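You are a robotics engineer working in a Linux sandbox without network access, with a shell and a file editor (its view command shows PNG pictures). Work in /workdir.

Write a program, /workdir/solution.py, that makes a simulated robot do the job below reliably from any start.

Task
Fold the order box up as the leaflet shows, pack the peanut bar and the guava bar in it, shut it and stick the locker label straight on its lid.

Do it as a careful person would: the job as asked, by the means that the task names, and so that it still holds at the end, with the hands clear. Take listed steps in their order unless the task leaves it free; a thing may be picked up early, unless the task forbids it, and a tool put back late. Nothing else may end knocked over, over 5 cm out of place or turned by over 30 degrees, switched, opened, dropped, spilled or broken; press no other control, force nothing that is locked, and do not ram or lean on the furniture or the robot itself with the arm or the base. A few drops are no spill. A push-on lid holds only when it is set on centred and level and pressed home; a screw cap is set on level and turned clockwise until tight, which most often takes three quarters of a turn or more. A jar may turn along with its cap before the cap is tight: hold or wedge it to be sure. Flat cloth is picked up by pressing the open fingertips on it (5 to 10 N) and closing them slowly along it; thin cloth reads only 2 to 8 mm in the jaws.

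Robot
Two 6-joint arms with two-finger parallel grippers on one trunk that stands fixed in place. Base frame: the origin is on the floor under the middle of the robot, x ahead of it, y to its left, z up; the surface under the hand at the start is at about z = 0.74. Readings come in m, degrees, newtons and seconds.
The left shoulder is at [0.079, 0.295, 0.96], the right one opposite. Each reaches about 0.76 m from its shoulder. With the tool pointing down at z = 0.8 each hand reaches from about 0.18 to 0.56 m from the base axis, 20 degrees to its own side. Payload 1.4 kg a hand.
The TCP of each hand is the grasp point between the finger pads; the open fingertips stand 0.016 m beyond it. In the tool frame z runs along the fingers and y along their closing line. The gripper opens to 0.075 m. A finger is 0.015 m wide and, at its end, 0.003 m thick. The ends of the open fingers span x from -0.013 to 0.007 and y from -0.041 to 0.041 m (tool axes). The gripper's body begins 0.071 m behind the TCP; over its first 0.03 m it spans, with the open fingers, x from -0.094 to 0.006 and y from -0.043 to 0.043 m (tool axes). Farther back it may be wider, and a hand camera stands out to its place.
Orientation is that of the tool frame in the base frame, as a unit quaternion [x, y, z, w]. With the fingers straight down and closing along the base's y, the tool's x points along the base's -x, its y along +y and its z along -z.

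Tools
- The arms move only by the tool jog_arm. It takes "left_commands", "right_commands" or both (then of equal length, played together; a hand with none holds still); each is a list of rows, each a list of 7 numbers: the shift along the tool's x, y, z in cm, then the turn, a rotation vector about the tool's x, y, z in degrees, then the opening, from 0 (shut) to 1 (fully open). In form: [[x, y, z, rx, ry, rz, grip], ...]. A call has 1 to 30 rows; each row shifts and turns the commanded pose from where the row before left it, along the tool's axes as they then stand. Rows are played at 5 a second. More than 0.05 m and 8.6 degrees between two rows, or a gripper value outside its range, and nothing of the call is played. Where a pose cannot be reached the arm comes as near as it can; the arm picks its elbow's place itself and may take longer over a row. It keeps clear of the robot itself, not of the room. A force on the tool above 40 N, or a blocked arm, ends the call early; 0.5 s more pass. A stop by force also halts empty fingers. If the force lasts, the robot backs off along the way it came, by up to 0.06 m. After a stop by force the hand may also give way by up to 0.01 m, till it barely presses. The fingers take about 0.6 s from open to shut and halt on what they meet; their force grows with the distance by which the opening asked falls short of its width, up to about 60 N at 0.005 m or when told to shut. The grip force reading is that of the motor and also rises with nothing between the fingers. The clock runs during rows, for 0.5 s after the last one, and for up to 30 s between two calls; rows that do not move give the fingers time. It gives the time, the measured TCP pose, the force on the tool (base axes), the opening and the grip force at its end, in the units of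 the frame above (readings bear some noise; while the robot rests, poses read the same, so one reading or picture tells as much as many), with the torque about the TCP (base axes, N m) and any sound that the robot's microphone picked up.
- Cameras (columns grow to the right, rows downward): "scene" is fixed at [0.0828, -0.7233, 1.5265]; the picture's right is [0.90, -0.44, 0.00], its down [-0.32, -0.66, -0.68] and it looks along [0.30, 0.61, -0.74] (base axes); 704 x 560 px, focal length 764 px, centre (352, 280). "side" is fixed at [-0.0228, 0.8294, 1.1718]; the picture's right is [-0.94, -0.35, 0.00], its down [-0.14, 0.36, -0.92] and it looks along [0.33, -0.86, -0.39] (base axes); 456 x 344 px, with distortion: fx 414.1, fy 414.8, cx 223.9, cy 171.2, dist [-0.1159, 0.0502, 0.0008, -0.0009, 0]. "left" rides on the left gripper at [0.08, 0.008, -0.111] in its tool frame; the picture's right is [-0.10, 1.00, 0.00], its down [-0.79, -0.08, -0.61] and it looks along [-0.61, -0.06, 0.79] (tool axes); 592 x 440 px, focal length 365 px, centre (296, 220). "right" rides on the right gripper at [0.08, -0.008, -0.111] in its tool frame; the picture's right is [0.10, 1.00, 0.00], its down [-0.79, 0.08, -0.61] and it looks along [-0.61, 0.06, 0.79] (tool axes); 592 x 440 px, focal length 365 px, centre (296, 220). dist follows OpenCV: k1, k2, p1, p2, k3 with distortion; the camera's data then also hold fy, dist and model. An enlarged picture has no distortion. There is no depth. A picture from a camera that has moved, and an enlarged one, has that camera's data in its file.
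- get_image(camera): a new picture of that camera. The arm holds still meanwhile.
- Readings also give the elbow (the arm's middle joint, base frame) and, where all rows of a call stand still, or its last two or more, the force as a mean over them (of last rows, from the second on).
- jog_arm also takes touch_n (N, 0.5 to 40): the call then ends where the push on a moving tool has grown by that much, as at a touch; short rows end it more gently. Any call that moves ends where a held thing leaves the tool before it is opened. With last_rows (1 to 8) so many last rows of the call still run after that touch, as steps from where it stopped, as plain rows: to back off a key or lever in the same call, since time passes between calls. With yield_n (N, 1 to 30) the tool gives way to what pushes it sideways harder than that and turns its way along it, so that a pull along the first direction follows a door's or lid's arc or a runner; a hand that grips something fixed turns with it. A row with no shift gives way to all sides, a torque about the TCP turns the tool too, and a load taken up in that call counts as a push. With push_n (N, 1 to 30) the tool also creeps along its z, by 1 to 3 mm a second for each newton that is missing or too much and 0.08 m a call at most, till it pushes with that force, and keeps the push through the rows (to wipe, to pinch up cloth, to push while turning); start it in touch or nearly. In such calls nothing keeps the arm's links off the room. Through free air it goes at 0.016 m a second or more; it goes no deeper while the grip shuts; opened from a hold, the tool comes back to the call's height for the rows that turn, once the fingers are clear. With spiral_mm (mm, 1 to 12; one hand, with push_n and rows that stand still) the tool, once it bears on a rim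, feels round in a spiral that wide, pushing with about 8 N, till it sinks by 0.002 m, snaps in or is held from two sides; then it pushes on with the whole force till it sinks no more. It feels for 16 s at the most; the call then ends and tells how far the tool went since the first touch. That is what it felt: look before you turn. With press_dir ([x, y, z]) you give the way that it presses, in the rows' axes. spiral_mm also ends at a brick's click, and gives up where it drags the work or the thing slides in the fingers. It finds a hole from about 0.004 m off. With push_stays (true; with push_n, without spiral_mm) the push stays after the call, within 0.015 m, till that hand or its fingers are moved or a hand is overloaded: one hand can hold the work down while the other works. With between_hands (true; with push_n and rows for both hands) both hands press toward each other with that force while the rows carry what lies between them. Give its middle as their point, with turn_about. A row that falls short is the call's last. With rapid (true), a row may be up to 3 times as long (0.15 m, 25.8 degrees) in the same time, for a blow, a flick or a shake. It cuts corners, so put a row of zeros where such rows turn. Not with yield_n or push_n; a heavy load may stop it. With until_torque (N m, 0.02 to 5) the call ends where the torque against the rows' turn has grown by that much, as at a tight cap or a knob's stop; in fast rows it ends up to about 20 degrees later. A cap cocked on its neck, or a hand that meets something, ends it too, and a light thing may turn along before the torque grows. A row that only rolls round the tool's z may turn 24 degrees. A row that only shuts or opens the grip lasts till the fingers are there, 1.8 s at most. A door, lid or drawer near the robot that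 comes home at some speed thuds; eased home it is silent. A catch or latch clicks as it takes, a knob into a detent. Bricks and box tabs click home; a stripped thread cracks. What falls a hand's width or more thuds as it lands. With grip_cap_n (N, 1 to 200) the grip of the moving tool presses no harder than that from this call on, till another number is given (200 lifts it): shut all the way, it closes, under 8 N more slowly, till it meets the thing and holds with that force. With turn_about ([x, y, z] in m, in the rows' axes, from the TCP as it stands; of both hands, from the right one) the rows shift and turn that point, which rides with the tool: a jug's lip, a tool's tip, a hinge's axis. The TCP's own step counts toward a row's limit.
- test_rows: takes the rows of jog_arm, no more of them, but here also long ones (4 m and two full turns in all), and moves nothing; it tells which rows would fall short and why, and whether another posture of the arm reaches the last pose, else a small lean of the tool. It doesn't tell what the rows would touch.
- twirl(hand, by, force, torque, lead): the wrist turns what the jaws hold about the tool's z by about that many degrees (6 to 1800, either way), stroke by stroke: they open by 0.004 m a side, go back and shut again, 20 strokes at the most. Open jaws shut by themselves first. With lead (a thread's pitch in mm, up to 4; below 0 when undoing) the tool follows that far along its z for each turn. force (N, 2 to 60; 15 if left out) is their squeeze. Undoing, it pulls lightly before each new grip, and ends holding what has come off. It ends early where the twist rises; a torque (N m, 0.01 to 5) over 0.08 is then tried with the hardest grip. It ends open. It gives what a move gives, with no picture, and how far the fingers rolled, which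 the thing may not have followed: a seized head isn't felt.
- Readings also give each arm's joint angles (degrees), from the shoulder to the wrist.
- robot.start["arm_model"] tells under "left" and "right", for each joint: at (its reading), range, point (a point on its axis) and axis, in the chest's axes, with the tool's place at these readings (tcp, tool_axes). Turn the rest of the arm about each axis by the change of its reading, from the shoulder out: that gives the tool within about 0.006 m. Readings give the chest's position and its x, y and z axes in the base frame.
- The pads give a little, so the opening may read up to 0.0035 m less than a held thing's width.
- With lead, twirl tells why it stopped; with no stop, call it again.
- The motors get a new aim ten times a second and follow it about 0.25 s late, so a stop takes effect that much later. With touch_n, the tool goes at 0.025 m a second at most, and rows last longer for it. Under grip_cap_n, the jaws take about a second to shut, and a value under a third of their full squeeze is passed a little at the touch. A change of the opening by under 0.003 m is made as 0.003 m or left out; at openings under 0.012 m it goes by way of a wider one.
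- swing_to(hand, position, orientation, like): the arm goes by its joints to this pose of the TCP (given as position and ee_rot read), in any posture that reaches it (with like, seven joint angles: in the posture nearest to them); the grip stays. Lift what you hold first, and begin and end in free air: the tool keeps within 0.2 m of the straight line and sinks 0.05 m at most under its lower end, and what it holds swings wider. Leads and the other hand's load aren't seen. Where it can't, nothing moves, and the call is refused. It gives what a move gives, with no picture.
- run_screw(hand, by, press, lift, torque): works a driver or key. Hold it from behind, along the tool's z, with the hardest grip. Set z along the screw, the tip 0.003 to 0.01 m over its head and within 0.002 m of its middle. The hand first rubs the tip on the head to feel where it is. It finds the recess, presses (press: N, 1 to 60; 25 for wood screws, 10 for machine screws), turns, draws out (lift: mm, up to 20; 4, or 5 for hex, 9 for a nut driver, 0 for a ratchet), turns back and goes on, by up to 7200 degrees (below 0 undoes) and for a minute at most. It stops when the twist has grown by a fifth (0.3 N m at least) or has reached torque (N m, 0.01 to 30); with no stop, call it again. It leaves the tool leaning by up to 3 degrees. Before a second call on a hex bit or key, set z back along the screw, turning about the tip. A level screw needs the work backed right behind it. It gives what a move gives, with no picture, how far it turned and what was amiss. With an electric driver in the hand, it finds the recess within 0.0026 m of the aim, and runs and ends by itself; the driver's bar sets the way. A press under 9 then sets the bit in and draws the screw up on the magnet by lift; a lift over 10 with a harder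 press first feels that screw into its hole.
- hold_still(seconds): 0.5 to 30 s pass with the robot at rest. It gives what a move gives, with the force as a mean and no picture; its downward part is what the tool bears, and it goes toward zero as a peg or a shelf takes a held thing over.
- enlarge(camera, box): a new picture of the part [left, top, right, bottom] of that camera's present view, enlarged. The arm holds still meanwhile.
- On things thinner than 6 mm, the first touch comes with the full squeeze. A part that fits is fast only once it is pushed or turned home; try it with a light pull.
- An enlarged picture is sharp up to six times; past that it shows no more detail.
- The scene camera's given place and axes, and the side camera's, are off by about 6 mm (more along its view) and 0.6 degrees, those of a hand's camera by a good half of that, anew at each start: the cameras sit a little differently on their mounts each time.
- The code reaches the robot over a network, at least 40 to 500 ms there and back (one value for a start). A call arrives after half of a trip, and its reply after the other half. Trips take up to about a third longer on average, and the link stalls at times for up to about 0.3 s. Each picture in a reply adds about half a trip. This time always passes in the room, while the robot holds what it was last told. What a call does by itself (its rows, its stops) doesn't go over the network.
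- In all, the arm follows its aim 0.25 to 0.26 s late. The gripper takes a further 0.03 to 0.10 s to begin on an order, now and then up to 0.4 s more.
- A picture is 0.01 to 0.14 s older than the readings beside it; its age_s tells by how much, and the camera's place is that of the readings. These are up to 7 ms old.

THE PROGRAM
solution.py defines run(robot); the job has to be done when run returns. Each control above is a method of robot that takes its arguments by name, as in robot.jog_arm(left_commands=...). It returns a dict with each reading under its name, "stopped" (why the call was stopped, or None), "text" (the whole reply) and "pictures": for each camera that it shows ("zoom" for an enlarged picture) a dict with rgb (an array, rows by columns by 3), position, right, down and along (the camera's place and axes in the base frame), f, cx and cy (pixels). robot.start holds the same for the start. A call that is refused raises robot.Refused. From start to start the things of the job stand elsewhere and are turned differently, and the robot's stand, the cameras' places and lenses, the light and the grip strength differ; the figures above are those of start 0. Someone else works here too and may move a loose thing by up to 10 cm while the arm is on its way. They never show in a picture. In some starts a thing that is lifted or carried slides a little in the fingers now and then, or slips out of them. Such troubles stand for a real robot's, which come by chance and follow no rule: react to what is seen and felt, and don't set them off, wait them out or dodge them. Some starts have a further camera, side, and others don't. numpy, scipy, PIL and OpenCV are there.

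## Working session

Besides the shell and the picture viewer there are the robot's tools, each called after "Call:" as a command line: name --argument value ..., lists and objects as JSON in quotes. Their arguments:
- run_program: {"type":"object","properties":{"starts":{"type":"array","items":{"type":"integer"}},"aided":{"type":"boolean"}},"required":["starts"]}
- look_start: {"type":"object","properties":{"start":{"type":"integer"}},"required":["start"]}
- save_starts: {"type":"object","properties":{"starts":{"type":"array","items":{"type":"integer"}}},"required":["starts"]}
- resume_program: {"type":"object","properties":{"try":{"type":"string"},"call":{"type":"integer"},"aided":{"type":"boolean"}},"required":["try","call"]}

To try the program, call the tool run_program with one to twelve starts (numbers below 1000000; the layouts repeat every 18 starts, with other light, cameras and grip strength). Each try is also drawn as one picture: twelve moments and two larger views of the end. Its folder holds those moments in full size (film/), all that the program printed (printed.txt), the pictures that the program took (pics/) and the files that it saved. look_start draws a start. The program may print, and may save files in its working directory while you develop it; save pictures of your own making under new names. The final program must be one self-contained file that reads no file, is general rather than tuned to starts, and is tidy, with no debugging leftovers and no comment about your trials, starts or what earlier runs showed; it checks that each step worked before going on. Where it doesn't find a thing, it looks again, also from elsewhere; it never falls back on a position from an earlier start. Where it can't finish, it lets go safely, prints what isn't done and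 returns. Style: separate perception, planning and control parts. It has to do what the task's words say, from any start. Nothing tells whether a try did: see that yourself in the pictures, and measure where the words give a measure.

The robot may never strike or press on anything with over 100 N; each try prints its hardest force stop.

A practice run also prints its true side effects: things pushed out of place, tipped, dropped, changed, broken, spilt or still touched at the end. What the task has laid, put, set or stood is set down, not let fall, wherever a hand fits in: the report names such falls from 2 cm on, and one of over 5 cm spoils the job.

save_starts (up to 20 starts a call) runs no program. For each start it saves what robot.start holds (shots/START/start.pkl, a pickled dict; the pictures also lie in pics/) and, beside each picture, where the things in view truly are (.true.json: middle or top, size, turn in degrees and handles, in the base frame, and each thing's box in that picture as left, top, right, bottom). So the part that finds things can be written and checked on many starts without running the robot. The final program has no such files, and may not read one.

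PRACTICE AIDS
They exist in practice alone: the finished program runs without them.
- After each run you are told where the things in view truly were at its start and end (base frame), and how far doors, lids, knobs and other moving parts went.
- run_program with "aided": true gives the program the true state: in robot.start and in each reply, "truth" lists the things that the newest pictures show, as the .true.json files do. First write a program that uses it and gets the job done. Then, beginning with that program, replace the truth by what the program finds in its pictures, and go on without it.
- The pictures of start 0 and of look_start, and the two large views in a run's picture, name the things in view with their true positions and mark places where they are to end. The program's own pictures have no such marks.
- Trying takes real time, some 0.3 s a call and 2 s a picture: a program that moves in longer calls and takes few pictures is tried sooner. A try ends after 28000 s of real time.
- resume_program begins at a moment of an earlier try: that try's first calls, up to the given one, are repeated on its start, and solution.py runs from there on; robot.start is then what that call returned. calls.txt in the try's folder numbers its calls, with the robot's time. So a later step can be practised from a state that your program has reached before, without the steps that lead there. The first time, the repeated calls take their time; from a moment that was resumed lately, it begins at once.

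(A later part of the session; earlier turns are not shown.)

```bash
cd /workdir && cat src/e_ctl.py src/f0_hands.py
```

```text
# ==============================================================================================
# CONTROL: the soft arms, aimed so that the fingertips go where they should
# ==============================================================================================

BREAKAWAY = 0.15  # degrees of travel over which a joint's friction turns round


def trailing(side, q, slip):
    """The degrees by which each joint trails its command when it has last moved that way."""
    load = gravity_torque(side, q)
    band = [0.43, 0.27, 0.32, 0.85, 0.82, 0.68] + np.abs(load) * [0, 0.14, 0.14, 0.27, 0.49, 0]
    return band * slip + [-0.09, 0.07, -0.28, 0.22, -0.03, -0.01] + load * [0, -0.03, -0.01, -0.09, -0.34, 0]


def read_pose(reply, side):
    return pose(Rotation.from_quat(reply[side + "_ee_rot"]).as_matrix(), reply[side + "_position"])


class Arm:
    def __init__(self, side, reply):
        self.side = side
        self.model = ArmModel(side, inv(read_pose(reply, side)) @ camera_pose(reply["pictures"][side]))
        self.slip = np.zeros(6)  # the way in which each joint has last moved
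        self.read(reply)
        self.aimed_opening = min(self.opening, WIDEST)
        self.restart(read_pose(reply, side))

    def read(self, reply):
        q = joints_from_reading(self.side, reply[self.side + "_joint angles"])
        J = jacobian(self.side, q)
        finer = np.array(reply[self.side + "_position"]) - forward(self.side, q)[:3, 3]
        self.q = q + np.degrees(J.T @ np.linalg.solve(J @ J.T + 0.002 * np.eye(3), finer))
        self.opening = reply[self.side + "_opening"]

    def restart(self, command):
        self.command, self.slip, self.trim, self.push = command, np.zeros(6), np.zeros(6), np.zeros(3)
        self.aim, self.aimed_q = self.tip, self.q.copy()

    @property
    def true_joints(self):
        return self.q + self.model.error(self.q, self.slip)

    @property
    def tip(self):
        return forward(self.side, self.true_joints) @ TCP_TO_TIP

    def command_for(self, tip, push):
        """The pose to ask for so that, past friction and give, the tips get there with that force."""
        q = inverse(self.side, tip @ TIP_TO_TCP)
        if np.isnan(q).any():
            raise Failure("out of the arm's reach")
        q = q - self.model.error(q, np.zeros(6))
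        self.slip = np.clip(self.slip + (q - self.aimed_q) / BREAKAWAY, -1, 1)
        self.aim, self.aimed_q, self.push = tip, q, push
        lead = trailing(self.side, q, self.slip) - self.model.play * self.slip + self.trim
        return forward(self.side, np.clip(q + lead + push @ give(self.side, q), JOINT_LOW - 3, JOINT_HIGH + 3))

    def exerted(self):
        """The force of the fingertips, judged by how far the joints trail their commands."""
        lag = inverse(self.side, self.command) - self.q - trailing(self.side, self.q, self.slip)
        return np.linalg.lstsq(give(self.side, self.q).T, lag, rcond=None)[0]


class Body:
    """Both arms and the cameras."""

    def __init__(self, robot):
        self.robot = robot
        self.arms = {side: Arm(side, robot.start) for side in SIDES}
        self.heard = ""

    def call(self, name, **arguments):
        reply = getattr(self.robot, name)(**arguments)
        if "left_position" in reply:
            for arm in self.arms.values():
                arm.read(reply)
            self.heard += reply["text"]
        return reply

    def follow(self, **steps):
        """Leads one hand, or both together, through their steps."""
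        now = {side: Step(self.arms[side].aim, self.arms[side].aimed_opening, self.arms[side].push) for side in steps}
        rows = {side: [] for side in steps}
        for goals in zip(*steps.values()):
            goals = dict(zip(steps, goals))
            count = 1
            for side, goal in goals.items():
                distance, angle = gap(now[side].tip, goal.tip)
                change = np.linalg.norm((goal.push - now[side].push) * [1, 1, 0.25])
                count = max(count, *np.ceil([distance / goal.pace, angle / 7, change / 1.5,
                                             abs(goal.opening - now[side].opening) / 0.025]).astype(int))
            for s in np.arange(1, count + 1) / count:
                self._add_rows(rows, {side: Step(blend(now[side].tip, goal.tip, s),
                                                 (1 - s) * now[side].opening + s * goal.opening,
                                                 (1 - s) * now[side].push + s * goal.push)
                                      for side, goal in goals.items()})
            now = goals
        self._play(rows)

    def _add_rows(self, rows, goals):
        ends = {side: (self.arms[side].command, self.arms[side].command_for(goal.tip, goal.push))
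                for side, goal in goals.items()}
        count = max(int(max(distance / 0.048, angle / 8.3)) + 1 for distance, angle in (gap(*e) for e in ends.values()))
        for side, (start, end) in ends.items():
            arm = self.arms[side]
            arm.aimed_opening = float(np.clip(goals[side].opening, 0, WIDEST))
            for s in np.arange(1, count + 1) / count:
                command = blend(start, end, s)
                change, arm.command = inv(arm.command) @ command, command
                rows[side].append([*(100 * change[:3, 3]).tolist(), *np.degrees(log_rot(change[:3, :3])).tolist(),
                                   arm.aimed_opening / WIDEST])

    def _play(self, rows):
        for first in range(0, len(next(iter(rows.values()))), 30):
            reply = self.call("jog_arm", **{side + "_commands": own[first:first + 30] for side, own in rows.items()})
            if reply["stopped"] or "out of reach" in reply["text"]:
                for side in rows:
                    self._regain(side, reply)
                raise Failure("a move ended early: %s" % (reply["stopped"] or "out of reach"))

    def _regain(self, side, reply):
        """After a move that was cut short, makes the commanded pose known again."""
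        arm, here = self.arms[side], read_pose(reply, side)
        try:
            self.call("swing_to", hand=side, position=here[:3, 3].tolist(), like=joints_to_reading(side, arm.q),
                      orientation=Rotation.from_matrix(here[:3, :3]).as_quat().tolist())
        except self.robot.Refused:
            pass
        arm.restart(here)

    def settle(self, side, tolerance=0.002, tries=2):
        """In free air, trims the command until the tips are at their aim."""
        arm = self.arms[side]
        for _ in range(tries):
            if np.linalg.norm((arm.tip - arm.aim)[:3, 3] * [1, 1, 0.4]) < tolerance:
                break
            miss = 0.6 * (arm.aimed_q - arm.q - arm.model.play * arm.slip)
            slip = np.clip(arm.slip + miss / BREAKAWAY, -1, 1)
            arm.trim, arm.slip = arm.trim + miss - (slip - arm.slip) * BREAKAWAY, slip
            self.follow(**{side: [Step(arm.aim, arm.aimed_opening)] * 2})
        arm.trim = np.zeros(6)
DOWN = np.diag([-1.0, 1.0, -1.0])
MM = 0.001


def hand(heading, lean=(0.0, 0.0)):
    """A hand's orientation: its body lies toward the heading from its fingers, and its wrist
    leans by so many degrees toward x and y."""
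    return rotvec(np.radians([-lean[1], lean[0], 0.0])) @ rot(Z, heading) @ DOWN


def leans(*sizes, count=8):
    return [size * np.array([cos(a), sin(a)]) for size in sizes for a in np.arange(count if size else 1) * 360 / count]


def standing(R, point, opening=0.0):
    """The tip pose above a point at which the lowest corner of the fingers is at its height."""
    return pose(R, point + Z * (max(-0.006 * R[2, 0], 0.012 * R[2, 0]) + (opening / 2 + 0.003) * abs(R[2, 1])))


class Hands:
    """Planned moves of the two hands."""

    HOLD_FORCE = 20.0

    def __init__(self, body, world):
        self.body, self.world, self.arms = body, world, body.arms
        self.planner = Planner(world, body.arms)
        self.holding = None

    def travel(self, side, goal, opening=None, load=None):
        arm = self.arms[side]
        opening = arm.aimed_opening if opening is None else opening
        joints, _ = self.planner.way(side, goal, max(opening, arm.opening), load)
        tips = forward(side, joints) @ TCP_TO_TIP
        progress = np.r_[0, np.cumsum([max(d / 0.03, a / 6.5) for d, a in map(gap, tips[:-1], tips[1:])])]
        count = int(progress[-1]) + 2
        marks = np.r_[np.arange(1, count - 1), count - 1.3, count - 1] / (count - 1) * progress[-1]
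        joints = np.array([np.interp(marks, progress, column) for column in joints.T]).T
        openings = np.interp(marks, [0, progress[-1] * 0.8 + 1e-9], [arm.aimed_opening, opening])
        arm.trim = np.zeros(6)
        self.body.follow(**{side: [Step(tip, o, pace=0.04) for tip, o in zip(forward(side, joints) @ TCP_TO_TIP, openings)]})

    def park(self, side):
        goal = pose(hand(0), (0.30, SIGN[side] * 0.38, 0.93))
        if gap(self.arms[side].aim, goal)[0] > 0.01:
            self.travel(side, goal)

    def holds(self, spots):
        """Ways to press the box down at any of the spots (box frame, mm). A spot that also has a
        direction is pressed with open fingers that stand apart that way."""
        box, options = self.world.box, []
        for spot in spots:
            point = apply(box, np.array(spot[:3]) * MM)
            if len(spot) == 3:
                opening, hands = 0.0, [hand(*way) for way in product(range(-150, 180, 30), leans(0, 20, 35))]
            else:
                opening, hands = 0.06, [box[:3, :3] @ rot(Z, spot[3] + turn) @ hand(0, (lean, 0))
                                        for turn, lean in product((90, -90), range(-40, 41, 10))]
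            for R in hands:
                tip = standing(R, point, opening)
                steps = [Step(shifted(tip, 0.04 * Z), opening), Step(shifted(tip, 0.004 * Z), opening),
                         Step(tip, opening, pace=0.003), Step(tip, opening, -self.HOLD_FORCE * Z)]
                options += [Move(side, steps, 1.3 * (1 - R[2, 2] ** 2), spot) for side in SIDES]
        if self.holding and self.holding.note in spots:
            options.append(replace(self.holding, cost=-0.3))
        return options

    def make_room(self, move):
        """Parks the other arm if the move would come near it."""
        other = self.arms[OTHER[move.side]]
        q = inverse(move.side, np.array([step.tip for step in move.steps]) @ TIP_TO_TCP)
        q = np.vstack([np.linspace(self.arms[move.side].true_joints, q[0], 5)[1:], q])
        if ball_gaps(arm_balls(move.side, q, np.full(len(q), WIDEST)),
                     arm_balls(other.side, other.true_joints, other.opening)).min() < 0.06:
            self.park(other.side)

    def take_hold(self, hold):
        if self.holding and self.holding.side == hold.side and self.holding.steps is hold.steps:
            return
        self.let_go()
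        self.make_room(hold)
        self.travel(hold.side, hold.steps[0].tip, hold.steps[0].opening)
        self.body.follow(**{hold.side: hold.steps[1:]})
        self.holding = hold

    def let_go(self):
        if self.holding:
            hold, self.holding = self.holding, None
            self.body.follow(**{hold.side: [hold.steps[-2], hold.steps[0]]})

    def prepare(self, moves, touched, spots):
        """Chooses among the moves, holds the box down for it and brings its hand to its start."""
        move, hold = self.planner.best_with_hold(moves, touched, self.holds(spots))
        self.take_hold(hold)
        self.travel(move.side, move.steps[0].tip, move.steps[0].opening)
        return move

    def lead(self, side, steps):
        first = 0
        for last, step in enumerate(steps):
            if step.exact or step.dwell or last == len(steps) - 1:
                self.body.follow(**{side: steps[first:last + 1]}, **self._bracing(side, steps[first:last + 1]))
                first = last + 1
            if step.exact:
                self.body.settle(side)
            if step.dwell:
                self.body.call("hold_still", seconds=step.dwell)

    def _bracing(self, side, steps):
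        """Steps for the holding hand, which takes up a part of the other's sideways push."""
        if not self.holding or self.holding.side == side:
            return {}
        held = self.holding.steps[-1]
        pushes = [step.push * [0.5, 0.5, 0] for step in steps]
        return {OTHER[side]: [replace(held, push=held.push - p / max(1, np.linalg.norm(p) / 6)) for p in pushes]}

    def perform(self, move):
        self.lead(move.side, move.steps[1:])
```

```bash
cd /workdir && cat src/f1_moves.py
```

```text
class Hinge:
    """A crease as it stands in the room. Angle 0 is in line with the parent panel."""

    def __init__(self, world, name, **moved):
        panel = PANELS[name]
        frame = world.frames(**moved).get(panel.parent, world.box)
        self.name, self.pivot = name, apply(frame, panel.pivot)
        self.axis, self.outward, self.up = (frame[:3, :3] @ d for d in (panel.axis, panel.outward, Z))
        self.moment = world.crease_strength * np.ptp(panel.outline @ panel.axis)

    def ray(self, angle):
        return cos(angle) * self.outward + sin(angle) * self.up

    def point(self, along, radius, angle, above=0.0):
        return self.pivot + (along * self.axis + radius * self.ray(angle) + above * self.ray(angle + 90)) * MM

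    def resistance(self, angle, radius):
        """The force with which the crease is bent on, at this angle and radius."""
        return self.moment / (radius * MM) * self.ray(angle + 90)

    def state(self, angle):
        """The creases with this one at the angle; under a tipped bottom the back wall stays flat."""
        return {self.name: angle, **({"back": angle} if self.name == "bottom" else {})}


def astride(hinge, angle, flip, slant=0.0):
    """A hand that points down a panel at this angle with a finger on either face, leaning by
    the slant along the crease. Flip tells which finger is on the upper face."""
    y, z = flip * hinge.ray(angle + 90), -cos(slant) * hinge.ray(angle) - sin(slant) * hinge.axis
    return np.column_stack([np.cross(y, z), y, z])


def drawn_back(tip, by):
    return tip @ pose(p=(0.0, 0.0, -by))


@dataclass
class OuterFinger:
    """An open hand over a panel's free edge that works it with the pad of its outer finger.
    The tilt is the hand's lean away from the crease; lengths are in mm."""
    hinge: Hinge
    width: float
    along: float
    flip: int
    slant: float = 0.0

    def step(self, point, tilt, opening, **more):
        R = astride(self.hinge, 90 - tilt, self.flip, self.slant)
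        return Step(shifted(standing(R, point), self.flip * R[:, 1] * opening * MM / 2), opening * MM, **more)

    def bite(self, angle, press=7.0):
        """The fingertip comes down beside the flat panel, bears against its cut edge and
        carries that up until the crease has given; it then lets the panel down again."""
        hinge = self.hinge

        def at(beyond, lifted=0.0, above=-2.0, **more):
            return self.step(hinge.point(self.along, self.width + beyond, lifted, above), 7, 55, **more)

        def carrying(lifted, effort, force=press):
            push = effort * hinge.resistance(lifted, self.width) - force * hinge.ray(lifted)
            return at(-1, lifted, push=push, angles=hinge.state(lifted), pace=0.007)

        return [at(9, above=30), at(9, above=8, exact=True), at(8, push=-3 * Z, pace=0.003),
                at(0, push=-2.5 * Z - 2 * hinge.outward, pace=0.003), at(-1, push=-2 * Z - press * hinge.outward),
                carrying(3, 1), carrying(12, 1.3), carrying((12 + angle) / 2, 1), carrying(angle, 1),
                carrying(angle / 2, 0.3, press / 2), carrying(angle / 3, 0, 1), at(10, angle / 3)]

    def under(self, angle, tilt, overlap, opening, effort=1.0, press=0.0, clear=0.0, **more):
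        """The finger behind the panel at this angle, reaching past its edge by the overlap."""
        hinge, radius = self.hinge, self.width
        if angle < 90 - tilt:
            point = hinge.point(self.along, radius, angle, -1.5) - overlap * MM * hinge.ray(90 - tilt)
        else:
            radius -= overlap
            point = hinge.point(self.along, radius, angle, -1.5)
        push = effort * hinge.resistance(angle, radius) - press * hinge.ray(angle)
        return self.step(point + clear * MM * hinge.outward, tilt, opening, push=push, angles=hinge.state(angle), **more)


def carried(world, name, grip, states, pace=0.008):
    """The steps of a hand that pinches a panel while the creases go through these states."""
    held = inv(world.frames(**grip.angles)[name]) @ grip.tip
    return [Step(world.frames(**state)[name] @ held, 0.0, angles=state, pace=pace) for state in states]


def first_folds(world):
    """Ways to break both wall creases while the back wall is held down: the bottom is tipped up
    by the front wall's edge, then the front wall is pinched and bent as the bottom goes down."""
    hinge, moves = Hinge(world, "bottom"), []
    for side, along, flip in product(SIDES, (-70, -50, -30, 30, 50, 70), (1, -1)):
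        finger = OuterFinger(hinge, 171.8, along, flip)
        steps = finger.bite(34)
        steps += [finger.under(7, 10, 18, 55, 0, clear=10), finger.under(7, 10, 18, 55, 0, 3),
                  finger.under(20, 14, 18, 55, 0.5, 3), finger.under(35, 22, 20, 50, 1, 2),
                  finger.under(55, 35, 26, 30), finger.under(55, 35, 26, 3), finger.under(55, 35, 26, 0)]
        states = [{"bottom": tipped, "back": tipped, "front": bent}
                  for tipped, bent in ((55, 0), (68, 0), (55, 15), (35, 45), (15, 75), (15, 85), (25, 65), (35, 50))]
        folds = carried(world, "front", steps[-2], states)
        folds[1].dwell = folds[5].dwell = 5.0
        steps += folds
        moves.append(Move(side, steps, 0.0, (along, flip)))
    return moves


def finger_hull(opening=0.0):
    """Points along the edges of the two fingers, from the tip pose."""
    depth = np.arange(0, 66, 4.0)
    thick = np.interp(depth, [0, 25, 65], [3, 7, 24]) + opening / MM / 2
    return MM * np.vstack([np.column_stack([x + 0 * depth, s * thick, -depth])
                           for x in (6, -np.maximum(12, 5 + 0.73 * depth)) for s in (1, -1)])


FINGER_END = finger_hull()[finger_hull()[:, 2] == 0]


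def against(frame, name, tip, away, face=-1):
    """The tip pose, backed away just so far that shut fingers stay off the panel's lower (-1) or
    upper face; and the point of the blank at which they then touch it."""
    corners = cv2.convexHull(PANELS[name].outline[:, :2].astype(np.float32))[:, 0]
    edges = np.roll(corners, -1, axis=0) - corners
    inward = np.column_stack([-edges[:, 1], edges[:, 0]])
    shifts = np.outer(np.arange(0, 0.05, 0.001), away)
    hull = apply(inv(frame) @ tip, finger_hull()) + (shifts @ frame[:3, :3])[:, None]
    covered = (hull[..., :2] @ inward.T >= (corners * inward).sum(axis=1)).all(axis=-1)
    sunk = np.where(covered, CARD / 2 - face * hull[..., 2], -1.0)
    free = np.argmin(np.r_[sunk.max(axis=1)[:-1] > 0, False])
    last = max(free - 1, 0)
    return shifted(tip, shifts[free]), hull[last, sunk[last] > sunk[last].max() - 0.002].mean(axis=0)


def pushing(world, hinge, R, along, radius, angle, effort=1.0, clear=0.0, face=-1, **more):
    """The step at which shut fingers bear on a panel at this angle, at about this radius."""
    away = face * hinge.ray(max(angle, 90) + 90)
    tip = standing(R, hinge.point(along, radius * min(1.0, 0.3 + angle / 100), angle))
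    tip = against(world.frames(**hinge.state(angle))[hinge.name], hinge.name, tip, away, face)[0]
    return Step(shifted(tip, clear * MM * away), 0.0, -face * effort * hinge.resistance(angle, radius), hinge.state(angle), **more)


SETTING = 9.0  # seconds in which a crease that is held bent loses what it will of its spring
KEPT = 0.6  # the share of its angle that it keeps after that


def span(start, end, stride):
    return np.linspace(start, end, int(abs(end - start) / stride) + 2)


def there_and_back(start, goal, stride=20):
    """The angles through which a crease is bent and let back, and the share of its strength with which it resists."""
    out, home = span(start, goal, stride), span(goal, max(start, KEPT * goal - 8), 1.5 * stride)[1:]
    efforts = np.r_[np.minimum(1, (out - start) / max(12, 0.6 * start)), (home - home[-1]) / (goal - home[-1]) * 0.7]
    return list(zip(np.r_[out, home], efforts, np.r_[out == goal, 0 * home] * SETTING))


def front_wall_folds(world, goal):
    hinge, moves, course = Hinge(world, "front"), [], there_and_back(world.angles["front"], goal)
    for heading, lean, along in product(range(-180, 180, 30), product((-12, -25), (-25, 0, 25)), (-40, 40)):
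        R = world.box[:3, :3] @ hand(heading, lean)
        first, last = (pushing(world, hinge, R, along, 45, course[i][0], 0, 12) for i in (0, -1))
        steps = [Step(shifted(first.tip, 0.045 * Z)), first]
        steps += [pushing(world, hinge, R, along, 45, angle, effort, dwell=dwell) for angle, effort, dwell in course]
        steps += [last, replace(last, tip=shifted(last.tip, 0.04 * Z))]
        moves += [Move(side, steps, 0.0, (heading, lean, along)) for side in SIDES]
    return moves


def back_wall_folds(world, goal):
    """Ways to swing the back wall over by the lid, which is still stiff on it: shut fingers come
    from the side and get behind the tuck flap."""
    hinge, moves, course = Hinge(world, "back"), [], there_and_back(world.angles["back"], goal)
    states = [{"back": angle, "lid": world.angles["lid"] + 7 * effort} for angle, effort, _ in course]
    frames = [world.frames(**state)["tuck"] for state in states]
    for side, heading, ahead in product(SIDES, range(-150, 180, 30), (0, 15, 30)):
        steps, cost = [], 0.0
        for (angle, effort, dwell), state, frame in zip(course, states, frames):
            lean = (-ahead * (1 - angle / 180), SIGN[side] * np.interp(angle, [30, 90, 140], [60, 50, 40]))
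            tip = pose(world.box[:3, :3] @ hand(heading, lean), apply(frame, [0.245, SIGN[side] * 0.042, 0]))
            steps.append(Step(against(frame, "tuck", tip, -frame[:3, 2])[0], 0.0, effort * hinge.resistance(angle, 188),
                              state, 0.015, dwell=dwell))
            cost = max(cost, (gap(tip, steps[-1].tip)[0] / 0.03) ** 2)
        first, last = (shifted(steps[i].tip, -0.015 * frames[i][:3, 2]) for i in (0, -1))
        aside = 0.055 * SIGN[side] * world.box[:3, 1]
        steps = ([Step(shifted(first, aside + 0.02 * Z)), Step(shifted(first, 0.8 * aside)), Step(first)] + steps
                 + [Step(tip, angles=states[-1], pace=0.015) for tip in (last, shifted(last, aside))])
        moves.append(Move(side, steps, cost, (heading, ahead)))
    return moves


def ear_folds(world, name, goal):
    """Ways to sweep an ear round its upright crease with shut fingers; at the back they pass under the wing."""
    hinge, moves, course = Hinge(world, name), [], there_and_back(world.angles[name], goal, 22)
    side, wall, _ = name.split()
    rear = 1.0 if wall == "back" else -1.0
    frames = [world.frames(**{name: angle})[name] for angle, _, _ in course]
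    for heading, rolling, out, early in product(range(-150, 180, 30), (0, 0.6), (20, 35, 48), (0, 12, 24)):
        steps, cost = [], 0.0
        for (angle, effort, dwell), frame in zip(course, frames):
            lean = (rear * np.interp(angle, [0, 75, 130], [early, 0, -17 - 8 * rear]),
                    SIGN[side] * np.interp(angle, [70, 130], [out, 20]))
            R = world.box[:3, :3] @ hand(heading + rear * SIGN[side] * rolling * min(angle, 100), lean)
            ray = unit(hinge.ray(angle) * [1, 1, 0])
            point = apply(frame, [rear * 0.066, SIGN[side] * 0.09, 0]) + ray * (0.039 - (FINGER_END @ R.T @ ray).min())
            point[2] = world.table + 0.012
            tip, touch = against(frame, name, standing(R, point), -unit(frame[:3, 2] * [1, 1, 0]))
            height, radius = abs(touch[0]) / MM - 56.5, max(abs(touch[1]) / MM - 90, 15)
            steps.append(Step(tip, 0.0, effort * hinge.resistance(angle, radius), {name: angle}, dwell=dwell))
            cost = max(cost, (height / radius / np.interp(angle, [40, 110], [0.55, 1.1])) ** 3)
        first, last = (shifted(steps[i].tip, -0.012 * frames[i][:3, 2] * [1, 1, 0]) for i in (0, -1))
        clear = 0.035 * (Z + SIGN[side] * world.box[:3, 1])
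        steps = [Step(shifted(first, clear)), Step(first, exact=True)] + steps
        steps += [Step(tip, angles=steps[-1].angles) for tip in (last, shifted(last, clear))]
        moves.append(Move(side, steps, cost, (heading, rolling, out, early, round(cost, 2))))
    return moves


def side_lifts(world, side):
    hinge = Hinge(world, side + " outer")
    moves = []
    for flip, slant in product((1, -1), (-15, 0, 15)):
        steps = OuterFinger(hinge, 121.8, 0.0, flip, slant).bite(40, 3.5)
        moves.append(Move(side, steps + [replace(steps[-1], tip=shifted(steps[-1].tip, 0.03 * Z))], (slant / 20) ** 2, (flip, slant)))
    return moves


def side_rolls(world, side):
    """Ways to stand an outer wall up with shut fingers and to roll its inner wall over with one of
    them, while the other comes down behind the outer wall; at last they pinch the two together."""
    outer, top, inner = (side + part for part in (" outer", " top", " inner"))
    hinge, moves = Hinge(world, outer), []
    for flip, ahead, along in product((1, -1), (0, 12, 24), (-10, 0)):
        def facing(tilt):
            return astride(hinge, 90 - tilt, flip, -SIGN[side] * ahead)

        def rising(angle, clear=0.0):
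            away = -hinge.ray(angle + 90)
            tip = pose(facing(np.interp(angle, [15, 90], [45, 20])), hinge.point(SIGN[side] * along, 104, angle))
            tip = against(world.frames(**{outer: angle})[inner], inner, tip, unit(away + hinge.outward))[0]
            return Step(shifted(tip, clear * hinge.outward), 0.0, hinge.resistance(angle, 110) * (not clear), {outer: angle}, 0.012)

        def rolling(bent, backing, **more):
            state = {outer: 90.0, top: bent / 2, inner: bent / 2}
            frame, R = world.frames(**state)[inner], facing(np.interp(bent, [0, 90, 150], [20, 12, 0]))
            pad = apply(frame, [along * MM, SIGN[side] * 0.198, -CARD / 2]) + 0.003 * max(cos(bent), 0) * hinge.outward
            opening = max(0.0, backing * MM - (pad - hinge.pivot) @ hinge.outward)
            return Step(standing(R, pad - flip * R[:, 1] * opening / 2), opening,
                        hinge.moment / 0.043 * frame[:3, 2] * (bent < 130), state, **more)

        start = max(world.angles[outer], 14)
        first = rising(start, 0.025)
        steps = [Step(shifted(first.tip, 0.03 * Z)), first] + [rising(angle) for angle in span(start, 92, 20)]
        steps += [rolling(*stage) for stage in ((30, -10), (60, 5), (90, 20), (115, 18), (135, 6), (160, 2), (180, 1.5))]
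        pinch = replace(steps[-1], opening=0.0, dwell=1.0)
        steps += [pinch, replace(steps[-1], opening=0.035), replace(steps[-1], tip=drawn_back(pinch.tip, 0.06), opening=0.035)]
        moves.append(Move(side, steps, (ahead / 40) ** 2, (flip, ahead, along)))
    return moves


def ear_holds(world, side):
    """Ways to hold both walls upright with one hand: a fingertip comes down on the top edge of
    either ear, and the two draw the ears together as they press them down."""
    def marks(**moved):
        frames = world.frames(**moved)
        return np.array([apply(frames["%s %s ear" % (side, wall)], [u, SIGN[side] * 0.134, 0])
                         for wall, u in (("front", -0.102), ("back", 0.102))])

    def bridging(points, turn, lean, **more):
        across = points[1] - points[0]
        R = rot(Z, np.degrees(np.arctan2(across[1], across[0])) + turn) @ hand(0, (lean, 0))
        return Step(pose(R, points.mean(axis=0) + 0.002 * R[:, 0]), min(np.linalg.norm(across[:2]) - 0.003, WIDEST), **more)

    now, upright, options = marks(), marks(front=91.0, back=91.0), []
    for turn, lean in product((90, -90), (-10, 0, 10)):
        first = bridging(now, turn, lean, pace=0.003)
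        steps = [replace(first, tip=shifted(first.tip, 0.035 * Z)), replace(first, tip=shifted(first.tip, 0.01 * Z), exact=True),
                 replace(first, push=-3 * Z), bridging(upright, turn, lean, push=-5 * Z, pace=0.002),
                 bridging(upright, turn, lean, push=-15 * Z, angles={"front": 91.0, "back": 91.0})]
        options.append(Move(side, steps, (lean / 15) ** 2, "ears"))
    return options
```

```bash
cd /workdir && cat exp/dev1.py exp/flatfit.py exp/e16.py exp/e17.py exp/e18.py; cat bx.sh out.sh dry.py v.py lib.py
```

```text
import pickle, time, os, re, sys, traceback
from scipy.optimize import least_squares
np.set_printoptions(precision=4,suppress=True,linewidth=200)
DRY=False
TN={'front':'front wall','back':'back wall','lid':'lid','tuck':'tuck flap'}
for _k in SIDES: TN.update({_k+' front ear':_k+' front ear',_k+' back ear':_k+' back ear',_k+' wing':_k+' lid wing',_k+' outer':_k+' outer wall',_k+' top':_k+' wall top',_k+' inner':_k+' inner wall'})
def project(p,P):
    d=(np.asarray(P)-p['position']); z=d@p['along']
    return np.stack([p['cx']+p['f']*(d@p['right'])/z,p['cy']+p['f']*(d@p['down'])/z],-1)
def fingertips(rgb):
    g=cv2.GaussianBlur(rgb[...,0].astype(np.float32),(0,0),.6); up=4
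    G=cv2.resize(g,None,fx=up,fy=up,interpolation=cv2.INTER_LINEAR)
    lo=cv2.erode(G,np.ones((21,21))); hi=cv2.dilate(G,np.ones((21,21)))
    m=np.where(hi-lo>40,G<(lo+hi)/2,G<100).astype(np.uint8); m[:int(130*up)]=0; m[260*up:]=0
    cs=sorted(cv2.findContours(m,cv2.RETR_EXTERNAL,cv2.CHAIN_APPROX_NONE)[0],key=cv2.contourArea)[-2:]; o=[]
    for c in cs:
        c=(c[:,0]+.5)/up-.5; y=c[:,1].min(); o.append([c[c[:,1]<y+1.5,0].mean(),y])
    return np.array(sorted(o))
class DevBody(Body):
    n=0; fresh=0
    def __init__(s,robot):
        super().__init__(robot); s.truth={}; s.note(robot.start); s.log=[]; s.res=[]; s.fixed={k:p for k,p in robot.start['pictures'].items() if k not in SIDES}
    def note(s,r):
        for t in r.get('truth') or []: s.truth[t['name']]=dict(t,n=s.n)
        s.t=r.get('t',getattr(s,'t',0))
    def call(s,name,**kw):
        s.n+=1
        if DRY:
            for a in s.arms.values(): a.q=a.aimed_q.copy(); a.opening=a.aimed_opening
            return dict(stopped=None,text='',pictures={'x':s.fixed['scene']})
        r=super().call(name,**kw); s.note(r)
        if name not in('get_image','enlarge'): s.fresh=s.n
        if name=='jog_arm':
            for k,a in s.arms.items():
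                if k+'_commands' in kw and not a.push.any(): s.res.append((s.n,k,a.aimed_q.copy(),a.q.copy(),a.slip.copy(),inverse(k,a.command),sys._getframe(3).f_code.co_name))
        if 'left_position' in r:
            for l in r['text'].split('\n'):
                if not l.startswith(('t:','left_','right_','chest','left joints','right joints','stops so')): print('  >>',s.n,l)
        return r
    def pic(s,cam,box=None,tag=''):
        r=s.call('get_image',camera=cam) if box is None else s.call('enlarge',camera=cam,box=[int(b) for b in box])
        p=dict(next(iter(r['pictures'].values()))); p.update(cam=cam,n=s.n,tag=tag,truth=dict(s.truth),arms={k:dict(q=a.q.copy(),slip=a.slip.copy(),tip=a.tip,opening=a.opening) for k,a in s.arms.items()})
        s.log.append(p); return p
class P(pickle.Pickler):
    def persistent_id(s,o):
        if isinstance(o,type) and globals().get(o.__name__) is o and o.__module__==Body.__module__: return o.__name__
        if o is ROBOT: return 'ROBOT'
class U(pickle.Unpickler):
    def persistent_load(s,i): return globals()[i]
class Dev:
    def __init__(s,robot):
        s.body=DevBody(robot); s.world=World(); s.hands=Hands(s.body,s.world); s.arms=s.body.arms
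        s.wb={k:white(p['rgb']) for k,p in robot.start['pictures'].items()}; s.sync()
    def zoom(s,P=(0,0,.03),cam='scene',r=.16,tag=''):
        P=apply(s.world.box,P)+r*np.array([[1,0,0],[-1,0,0],[0,1,0],[0,-1,0],[0,0,1],[0,0,-.3]]); p=s.body.fixed[cam]; uv=project(p,P); h,w=p['rgb'].shape[:2]
        return s.body.pic(cam,[max(0,uv[:,0].min()),max(0,uv[:,1].min()),min(w,uv[:,0].max()),min(h,uv[:,1].max())],tag)
    def truebox(s):
        T=s.body.truth; b=T['order box']; a=b['yaw']+90; c=np.array(b['centre']); A=[];Bq=[]; s.tip=np.degrees(np.arcsin(np.clip((c[2]-.7415)/.0565,0,1))) if b['tilt']>6 and not getattr(s,'flat',0) else 0.; f=lambda u:.0565+(u-.0565)*cos(s.tip)
        if s.world.box is not None:
            a0=np.degrees(np.arctan2(s.world.box[1,0],s.world.box[0,0])); a=a0+wrap(a-a0,180)
        for n,p in (('left outer wall',(0,.0932)),('right outer wall',(0,-.0932)),('front wall',(-.0565,0)),('back wall',(.0565,0))):
            t=T.get('order box '+n)
            if t and t['n']>=s.body.fresh: A.append(p); Bq.append(t['pivot'][:2])
        A=np.array(A+[(0,0.)]);A[:,0]=f(A[:,0]);Bq=np.array(Bq+[c[:2]])
        if len(A)>3:
            a0,b0=A-A.mean(0),Bq-Bq.mean(0); a2=np.degrees(np.arctan2((a0[:,0]*b0[:,1]-a0[:,1]*b0[:,0]).sum(),(a0*b0).sum())); a+=np.clip(wrap(a2-a),-.5,.5)
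        R=rot(Z,a); return pose(R,[*(Bq-A@R[:2,:2].T).mean(0),.7415])
    def sync(s):
        w=s.world; T=s.body.truth
        if DRY: return
        w.box=s.truebox()
        for e,g in (('front',-1),('back',1)):
            for k in SIDES:
                t=T.get(f'order box {k} {e} ear'); o=T.get(f'order box {e} wall')
                if t and o and t['n']>o['n'] and not s.tip and abs(t['axis'][2])>.1:
                    a=np.array(t['axis'])*np.sign(t['axis'][2]); o.update(n=t['n'],now=np.degrees(np.arctan2(a[2],g*a@w.box[:3,0])),pivot=apply(w.box,[g*.0565,0,0]))
        w.angles['bottom']=s.tip; w.angles.update({k:T['order box '+v]['now'] for k,v in TN.items() if 'order box '+v in T})
        for n in ('peanut bar','guava bar'):
            if n in T: w.things[n]=Block(pose(rot(Z,T[n]['yaw']),T[n]['centre']),np.array(T[n]['size'])/2,.012,2)
        if 'locker label' in T and 'feeder' not in w.things:
            t=T['locker label']; L=pose(rot(Z,t['yaw']),t['centre']); w.things['feeder']=Block(L@pose(p=(0,.048,-.0375)),np.array([.06,.072,.0375]))
    def stale(s,names): return [n for n in names if n in TN and s.body.truth.get('order box '+TN[n],{'n':-1})['n']<s.body.fresh]
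    def look(s,*names):
        for i in range(4):
            s.sync(); st=s.stale(names)
            if DRY or not st and s.body.truth['order box']['n']>=s.body.fresh: break
            c=apply(inv(s.world.box)@s.world.frames()[st[0]],PANELS[st[0]].outline.mean(0)) if st else (0,0,0)
            s.zoom(c,cam='scene' if i<2 or 'side' not in s.body.fixed else 'side',r=(.05,.09)[i%2])
        s.sync()
    def show(s,tag='',*sides):
        s.sync(); T=s.body.truth; b=T['order box']; ab=lambda k:''.join(w[0] for w in k.split()) if ' ' in k else k; B=s.world.box
        t=f"{s.body.n} {s.body.t:.0f}s {tag} box {B[0,3]*1e3:.0f},{B[1,3]*1e3:.0f},{np.degrees(np.arctan2(B[1,0],B[0,0])):.1f}{' TILT%d'%b['tilt'] if b['tilt'] else ''} "+' '.join(f"{ab(k)}={v:.0f}"+('?' if s.stale([k]) else '') for k,v in s.world.angles.items() if abs(v)>=1 and not(s.world.is_fast(k) and abs(v-90)<3 and getattr(s,'quiet',0)))
        for k in sides:
            a=s.arms[k]; r=lambda v:','.join(f'{x:.0f}' for x in v); t+=f" | {k[0]} {r(apply(inv(B),a.tip[:3,3])*1e3)} e{r((a.tip[:3,3]-a.aim[:3,3])*1e3)} w{np.round(a.exerted(),1)}"+(f" o{a.opening*1e3:.1f}" if a.opening>.0005 else '')
        print(re.sub(r'\s+',' ',t))
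    def do(s,moves,touched,spots,tag='',each=(),watch=(),pics=()):
        t0=time.process_time()
        try: m=s.hands.prepare(moves,touched,spots)
        except Failure: why(moves); raise
        h=s.hands.holding
        print(f'# {tag} {m.side} {m.note} cost {m.cost:.2f} | hold {h.note} {np.round(-h.steps[0].tip[:2,2],2)} | cpu {time.process_time()-t0:.1f}'.replace('array','').replace('np.float64',''))
        s.steps(m,tag,each,watch,pics); return m
    def steps(s,m,tag='',each=(),watch=(),pics=()):
        if each: s.look(*watch)
        cuts=list(range(1,len(m.steps))) if each is True else sorted({c%len(m.steps) for c in each}|{len(m.steps)-1}); i=1
        for c in cuts:
            s.hands.lead(m.side,m.steps[i:c+1]); i=c+1
            if c in pics or c-len(m.steps) in pics: s.zoom(tag=f'{tag}{c}')
            if c==cuts[-1]: s.look(*watch)
            if DRY: s.world.angles.update(m.steps[c].angles); continue
            s.show(f' {tag}{c}',m.side)
    def checkpoint(s,name):
        if DRY: return
        log,s.body.log=s.body.log,[]; P(open(f'ck_{name}.pkl','wb')).dump(s); s.body.log=log; print('CHECKPOINT',name,os.path.basename(os.getcwd()),s.body.n)
    def calibrate(s):
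        B=s.world.box; obs=[]; H=s.hands; PV=pose(p=[0,0,.13])
        for k in SIDES: H.park(k)
        for k in SIDES:
            g=SIGN[k]
            for hd,ln,h in [(-20,(10,5),.17),(-90,(0,0),.08),(-90,(-20,25),.04),(-50,(20,0),.03),(0,(-25,0),.05),(10,(0,35),.04),(60,(15,20),.08),(80,(-10,10),.03)]:
                ms=[]
                for du,dv,dh in product((0,.03,.06),(.0,.04,.08,.12,.16),(0,-10,-25)):
                    R=hand(g*(hd+dh*np.sign(hd)),(ln[0],g*ln[1])); ms.append(Move(k,[Step(pose(R,apply(B,[du,g*dv,h])),.075)],abs(dv-.12)*5+du*3+abs(dh)/30))
                try: m=H.planner.best(ms,())
                except Failure: continue
                H.travel(k,m.steps[0].tip,.075); p=s.body.pic(k); f=flatfit(p,B,s.wb[k])
                if f['inl']>50 and np.median(abs(f['r']))<.3: obs.append((k,p,inv(B)@f['C']@PV,np.linalg.cholesky(np.linalg.inv(f['cov']+np.diag([.0004**2]*3+[.0015**2]*3))).T))
            H.park(k)
        tips={k:fingertips(np.median([o[1]['rgb'] for o in obs if o[0]==k],0)) for k in SIDES}
        def res(x):
            o=[x[48:]/[.1,.1,.03,.1]]; Bx=B@pose(rot(Z,x[50]),(x[48]/1e3,x[49]/1e3,x[51]/1e3))
            for i,k in enumerate(SIDES):
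                m=s.arms[k].model; m.values=x[24*i:24*i+24]; p=[q[1] for q in obs if q[0]==k][0]
                o+=[(m.values-m.USUAL)/m.SPREAD,(proj(m.mount,p,np.array([[.0068,-.0388,.0135],[.0068,.0388,.0135]]))-tips[k]).ravel()/.5]
            for k,p,M,W in obs:
                a=p['arms'][k]; m=s.arms[k].model; D=inv(Bx@M)@forward(k,a['q']+m.error(a['q'],a['slip']))@m.mount@PV
                o.append(W@np.r_[D[:3,3],log_rot(D[:3,:3])])
            return np.concatenate(o)
        r=least_squares(res,np.r_[ArmModel.USUAL,ArmModel.USUAL,0,0,0,0],max_nfev=5); res(r.x)
        print('cal',len(obs),np.round(r.x[:12],1),np.round(r.x[24:36],1),'box',np.round(r.x[48:],1),'rms %.2f'%r.fun[60:].std())
        for a in s.arms.values(): a.aim=a.tip; a.aimed_q=a.q.copy()
def restore(run,name): return U(open(f'/workdir/runs/{run}/ck_{name}.pkl','rb')).load()
def run(robot):
    global ROBOT,D; ROBOT=robot; D=None
    try: main(robot)
    except Exception as e: print('EXC',repr(e),[(f.name,f.lineno) for f in traceback.extract_tb(e.__traceback__)][1:])
    if D and not DRY: pickle.dump(dict(log=D.body.log,res=D.body.res,models={k:a.model.__dict__ for k,a in D.arms.items()}),open('log.pkl','wb')); print('\n'*2500)
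def why(moves,n=3):
    o=[]
    for m in moves:
        q=inverse(m.side,np.array([s.tip for s in m.steps])@TIP_TO_TCP); j=joint_margin(q); sh=np.nan_to_num(SHELF.gaps(arm_balls(m.side,q,np.array([s.opening for s in m.steps]))).min(1),nan=1)
        o.append((min(j.min(),sh.min()*1e3-8),m.side,m.note,'step',int(j.argmin()),np.round(q[j.argmin()]),'shelf',int(sh.argmin()),int(sh.min()*1e3)))
    for e in sorted(o,key=lambda e:-e[0])[:n]: print('  why %.0f'%e[0],*e[1:])
def campose(p): 
    M=np.array([p['right'],p['down'],p['along']]).T; U,_,V=np.linalg.svd(M); return pose(U@V,p['position'])
def white(rgb):
    im=cv2.resize(rgb,None,fx=.25,fy=.25,interpolation=cv2.INTER_AREA).reshape(-1,3).astype(float)+1
    w=np.log(im[:,0]/im[:,2]); h=np.log(im[:,0]/im[:,1])
    ok=(im[:,1]>130)&(im.max(1)<250)&(w<0.3)&(w>-0.2)
    return np.median(w[ok]),np.median(h[ok])
def feats(rgb,wb):
    f=np.log(cv2.GaussianBlur(rgb.astype(np.float32),(0,0),0.7)+4)
    return np.dstack([f[...,1],f[...,0]-f[...,2]-wb[0],f[...,0]-f[...,1]-wb[1]]).astype(np.float32)
def proj(C,p,P):
    d=apply(inv(C),P); z=np.maximum(d[...,2],1e-3); return np.stack([p['cx']+p['f']*d[...,0]/z,p['cy']+p['f']*d[...,1]/z],-1)
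EP=np.vstack([q.edge_points for q in PANELS.values()]); EN=np.vstack([q.edge_normals for q in PANELS.values()])
def dpose(x): return pose(rotvec(x[3:6]),x[:3])
def flatfit(p,B,wb,C=None,ranges=(60,45,30,20,12,8,5,3,3),prior=(0.01,0.07),piv=0.13):
    F=feats(p['rgb'],wb); H,W=F.shape[:2]
    C0=campose(p); C=C0.copy() if C is None else C
    P=apply(B,EP+[0,0,CARD/2]); N=EN@B[:3,:3].T; Pb=apply(B,EP-[0,0,CARD/2])
    PV=pose(p=[0,0,piv]); D=inv(PV)@inv(C0)@C@PV; x=np.r_[D[:3,3],log_rot(D[:3,:3])]
    mk=lambda x:C0@PV@dpose(x)@inv(PV)
    for rg in ranges:
        C=mk(x); uv=proj(C,p,P); t=proj(C,p,P+np.cross(Z,N)*1e-4)-uv; t/=np.linalg.norm(t,axis=1,keepdims=True)+1e-12
        n=np.c_[t[:,1],-t[:,0]]; n*=np.sign(((proj(C,p,P+N*1e-4)-uv)*n).sum(1))[:,None]
        strip=np.maximum(((proj(C,p,Pb)-uv)*n).sum(1),0)
        s=np.arange(-rg-6,rg+18.01,0.5); g=(uv[:,None]+n[:,None]*s[None,:,None]).astype(np.float32)
        S=cv2.remap(F,g[...,0],g[...,1],cv2.INTER_LINEAR,borderMode=cv2.BORDER_CONSTANT,borderValue=(0,-1,0))
        L=S[...,0]; card=(abs(S[...,1]-.4)<.15)&(abs(S[...,2]-.15)<.1)&(L>3.8); tab=(abs(S[...,1])<.2)&(L>4.5)
        i=np.arange(12,12+4*rg+1); o=np.minimum(i[None]+6+np.round(2*strip).astype(int)[:,None],len(s)-1)
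        ok=card[:,i-6]&card[:,i-10]&np.take_along_axis(tab,o,1)
        E=np.exp(L); gr=(E[:,i+1]-E[:,i-1])/E[:,i-6]
        sg=np.where(strip>0.01,-1,1)[:,None]; sc=gr*sg*ok
        if rg>5: sc=np.maximum(sc,(S[:,i-2,1]-S[:,i+2,1])*ok)
        j=(sc*(1-0.5*abs(s[i])/rg)).argmax(1); a=np.arange(len(j)); good=(sc[a,j]>0.04)&(j>0)&(j<len(i)-1)
        if rg<=5: good&=(strip<=0.01)|(strip>2)
        jj=np.clip(j,1,len(i)-2); y0,y1,y2=[(gr*sg)[a,jj+k] for k in (-1,0,1)]
        off=s[i][j]+0.5*np.clip(0.5*(y0-y2)/np.minimum(y0-2*y1+y2,-1e-6),-1,1)*(rg<=5)
        tgt=uv+n*off[:,None]
        Pg,ng,tg=P[good],n[good],tgt[good]
        res=lambda x:((proj(mk(x),p,Pg)-tg)*ng).sum(1)
        for it in range(4):
            r=res(x); J=np.array([(res(x+e*1e-6)-r)/1e-6 for e in np.eye(6)]).T
            sig=max(0.5,rg/6); w=1/(1+(r/sig)**2)/sig**2/10
            Pr=np.diag([1/prior[0]**2]*3+[1/prior[1]**2]*3); A=J.T@(J*w[:,None])
            x=x-np.linalg.solve(A+Pr,J.T@(w*r)+Pr@x)
    r=res(x); C=mk(x)
    return dict(C=C,x=x,r=r,good=good,P=Pg,n=ng,t=tg,cov=np.linalg.inv(A+Pr),strip=strip[good],inl=(abs(r)<1).sum(),vis=((uv>0)&(uv<[W,H])).all(1).sum())
def draw(p,C,frames,col=(0,255,0),im=None,s=1):
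    if im is None: im=cv2.resize(np.ascontiguousarray(p['rgb'][...,::-1]),None,fx=s,fy=s)
    for n,q in PANELS.items():
        for loop in [q.outline]+q.holes:
            P=apply(frames[n],loop)
            if apply(inv(C),P)[:,2].min()<0.01: continue
            cv2.polylines(im,[np.round(((proj(C,p,P)+.5)*s-.5)*8).astype(np.int32)],True,col,1,cv2.LINE_AA,3)
    return im
def main(robot):
    global D
    d=D=restore('033_start4','S2'); w=d.world; H=d.hands
    w.angles.update(back=75,lid=7); d.body.truth['order box back wall']['now']=75; d.body.truth['order box lid']['now']=7
    h=Hinge(w,'front'); ms=[]; a0=w.angles['front']
    for side,hd,ln,al in product(SIDES,range(-180,180,30),[(x,y) for x in (-10,-25) for y in (-25,0,25)],(-40,40)):
        R=w.box[:3,:3]@hand(hd,ln); P=lambda *a,**k:pushing(w,h,R,al,45,*a,**k)
        s0=P(a0,0,10); st=[Step(shifted(s0.tip,.04*Z)),s0,P(a0,0)]
        ms.append(Move(side,st+[P(140)],0,(hd,ln,al)))
    m=H.prepare(ms,['front','left front ear','right front ear'],[(10,v,1.5,0) for v in (-190,190)]); H.lead(m.side,m.steps[1:3])
    R=m.steps[0].tip[:3,:3]; al=m.note[2]
    for wait,f in ((0,1),(0,1),(30,1),(0,2),(20,2),(0,3)):
        h=Hinge(w,'front')
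        H.lead(m.side,[P(a) for a in (55,75,95,115,130,142) if a>w.angles['front']]+[P(142,f)]); d.look('front'); d.show(f'max {wait} {f}')
        if wait: d.body.call('hold_still',seconds=wait); d.look('front'); d.show('waited')
        H.lead(m.side,[P(a,e,c) for a,e,c in ((130,.8,0),(110,.5,0),(90,0,0),(70,0,12))]); d.look('front'); d.show('rest')
def main(robot):
    global D
    d=D=restore('037_start4','S3'); w=d.world; H=d.hands
    spots=[(10,v,1.5,0) for v in (-190,190)]
    d.do(back_wall_folds(w,141),['tuck'],spots,'S2',each=(3,5,9),watch=['back','lid'])
    d.checkpoint('S2')
    for k in SIDES:
        for e in ('front','back'):
            n=f'{k} {e} ear'; d.do(ear_folds(w,n,150),[n,e],spots+[(0,v,1.5,90) for v in (-100,100)],n,each=(3,5,9),watch=[n,e],pics=(9,))
    d.checkpoint('ears')
def main(robot):
    global D
    d=D=restore('041_start4','lift'); w=d.world; H=d.hands
    k='left'; W=[k+' outer',k+' top',k+' inner']; n='right back ear'; E=[n,'right front ear']
    d.do(ear_folds(w,n,140),[n,'back'],[(0,50,1.5,0),(0,50,1.5)],n,each=(5,9),watch=[n,'back']); H.let_go(); H.park('left'); d.look(*E); d.checkpoint('ears')
    m=H.planner.best(ear_holds(w,'right'),E); H.travel('right',m.steps[0].tip,m.steps[0].opening); d.steps(m,'hold',True,E,(2,4)); H.holding=m; d.checkpoint('hold')
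    m=H.planner.best(side_rolls(w,k),W+[k+' front ear',k+' back ear']); print(m.note,m.cost); H.travel(k,m.steps[0].tip,0.)
    d.steps(m,'roll',(6,8,9,10,11,12,13,14),W+['back'],(-8,-3))
    d.checkpoint('roll')
#!/bin/bash
/workdir/build.sh src/a_geom.py src/b_model.py src/c0_world.py src/c1_armmodel.py src/d_plan.py src/e_ctl.py src/f0_hands.py src/f1_moves.py exp/flatfit.py exp/dev1.py "$@"
#!/bin/bash
d=${1:-$(ls -d /workdir/runs/* | tail -1)}; date +%T; echo $d; grep . $d/printed.txt | cut -c1-260
import sys,os,types; os.chdir('/workdir/tmp')
m=types.ModuleType('sol'); sys.modules['sol']=m; G=m.__dict__; exec(compile(open('/workdir/solution.py').read(),'solution.py','exec'),G)
G['DRY']=True; G['run'](object())
# montage of the tagged pictures of the last run (or given dir); optional tag filter
import sys,glob,pickle; sys.path.insert(0,'/workdir')
import cv2,numpy as np
d=sorted(glob.glob('/workdir/runs/*'))[-1]; a=sys.argv[1:]
if a and a[0][0].isdigit(): d=glob.glob('/workdir/runs/'+a.pop(0)+'*')[0]
L=[p for p in pickle.load(open(d+'/log.pkl','rb'))['log'] if p['tag'] and (not a or any(x in p['tag'] for x in a))]
n=min(3,len(L)) if len(L)!=4 else 2; W=min(700,1400//n); H=W*3//4; o=np.zeros((H*-(-len(L)//n),W*n,3),np.uint8)
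for i,p in enumerate(L):
    im=p['rgb'][...,::-1]; f=min(W/im.shape[1],H/im.shape[0]); im=cv2.resize(im,None,fx=f,fy=f,interpolation=cv2.INTER_AREA)[:H,:W].copy(); cv2.putText(im,p['tag'],(4,16),0,.5,(0,255,255),1)
    o[i//n*H:i//n*H+im.shape[0],i%n*W:i%n*W+im.shape[1]]=im
cv2.imwrite('/workdir/tmp/m.png',o)
import sys; sys.path.insert(0,'/workdir')
for f in open('/workdir/bx.sh').read().split('build.sh')[1].split()[:-1]: exec(compile(open('/workdir/'+f).read(),f,'exec'))
from mont import mont
from plot import plot,grid
ROBOT=None
```

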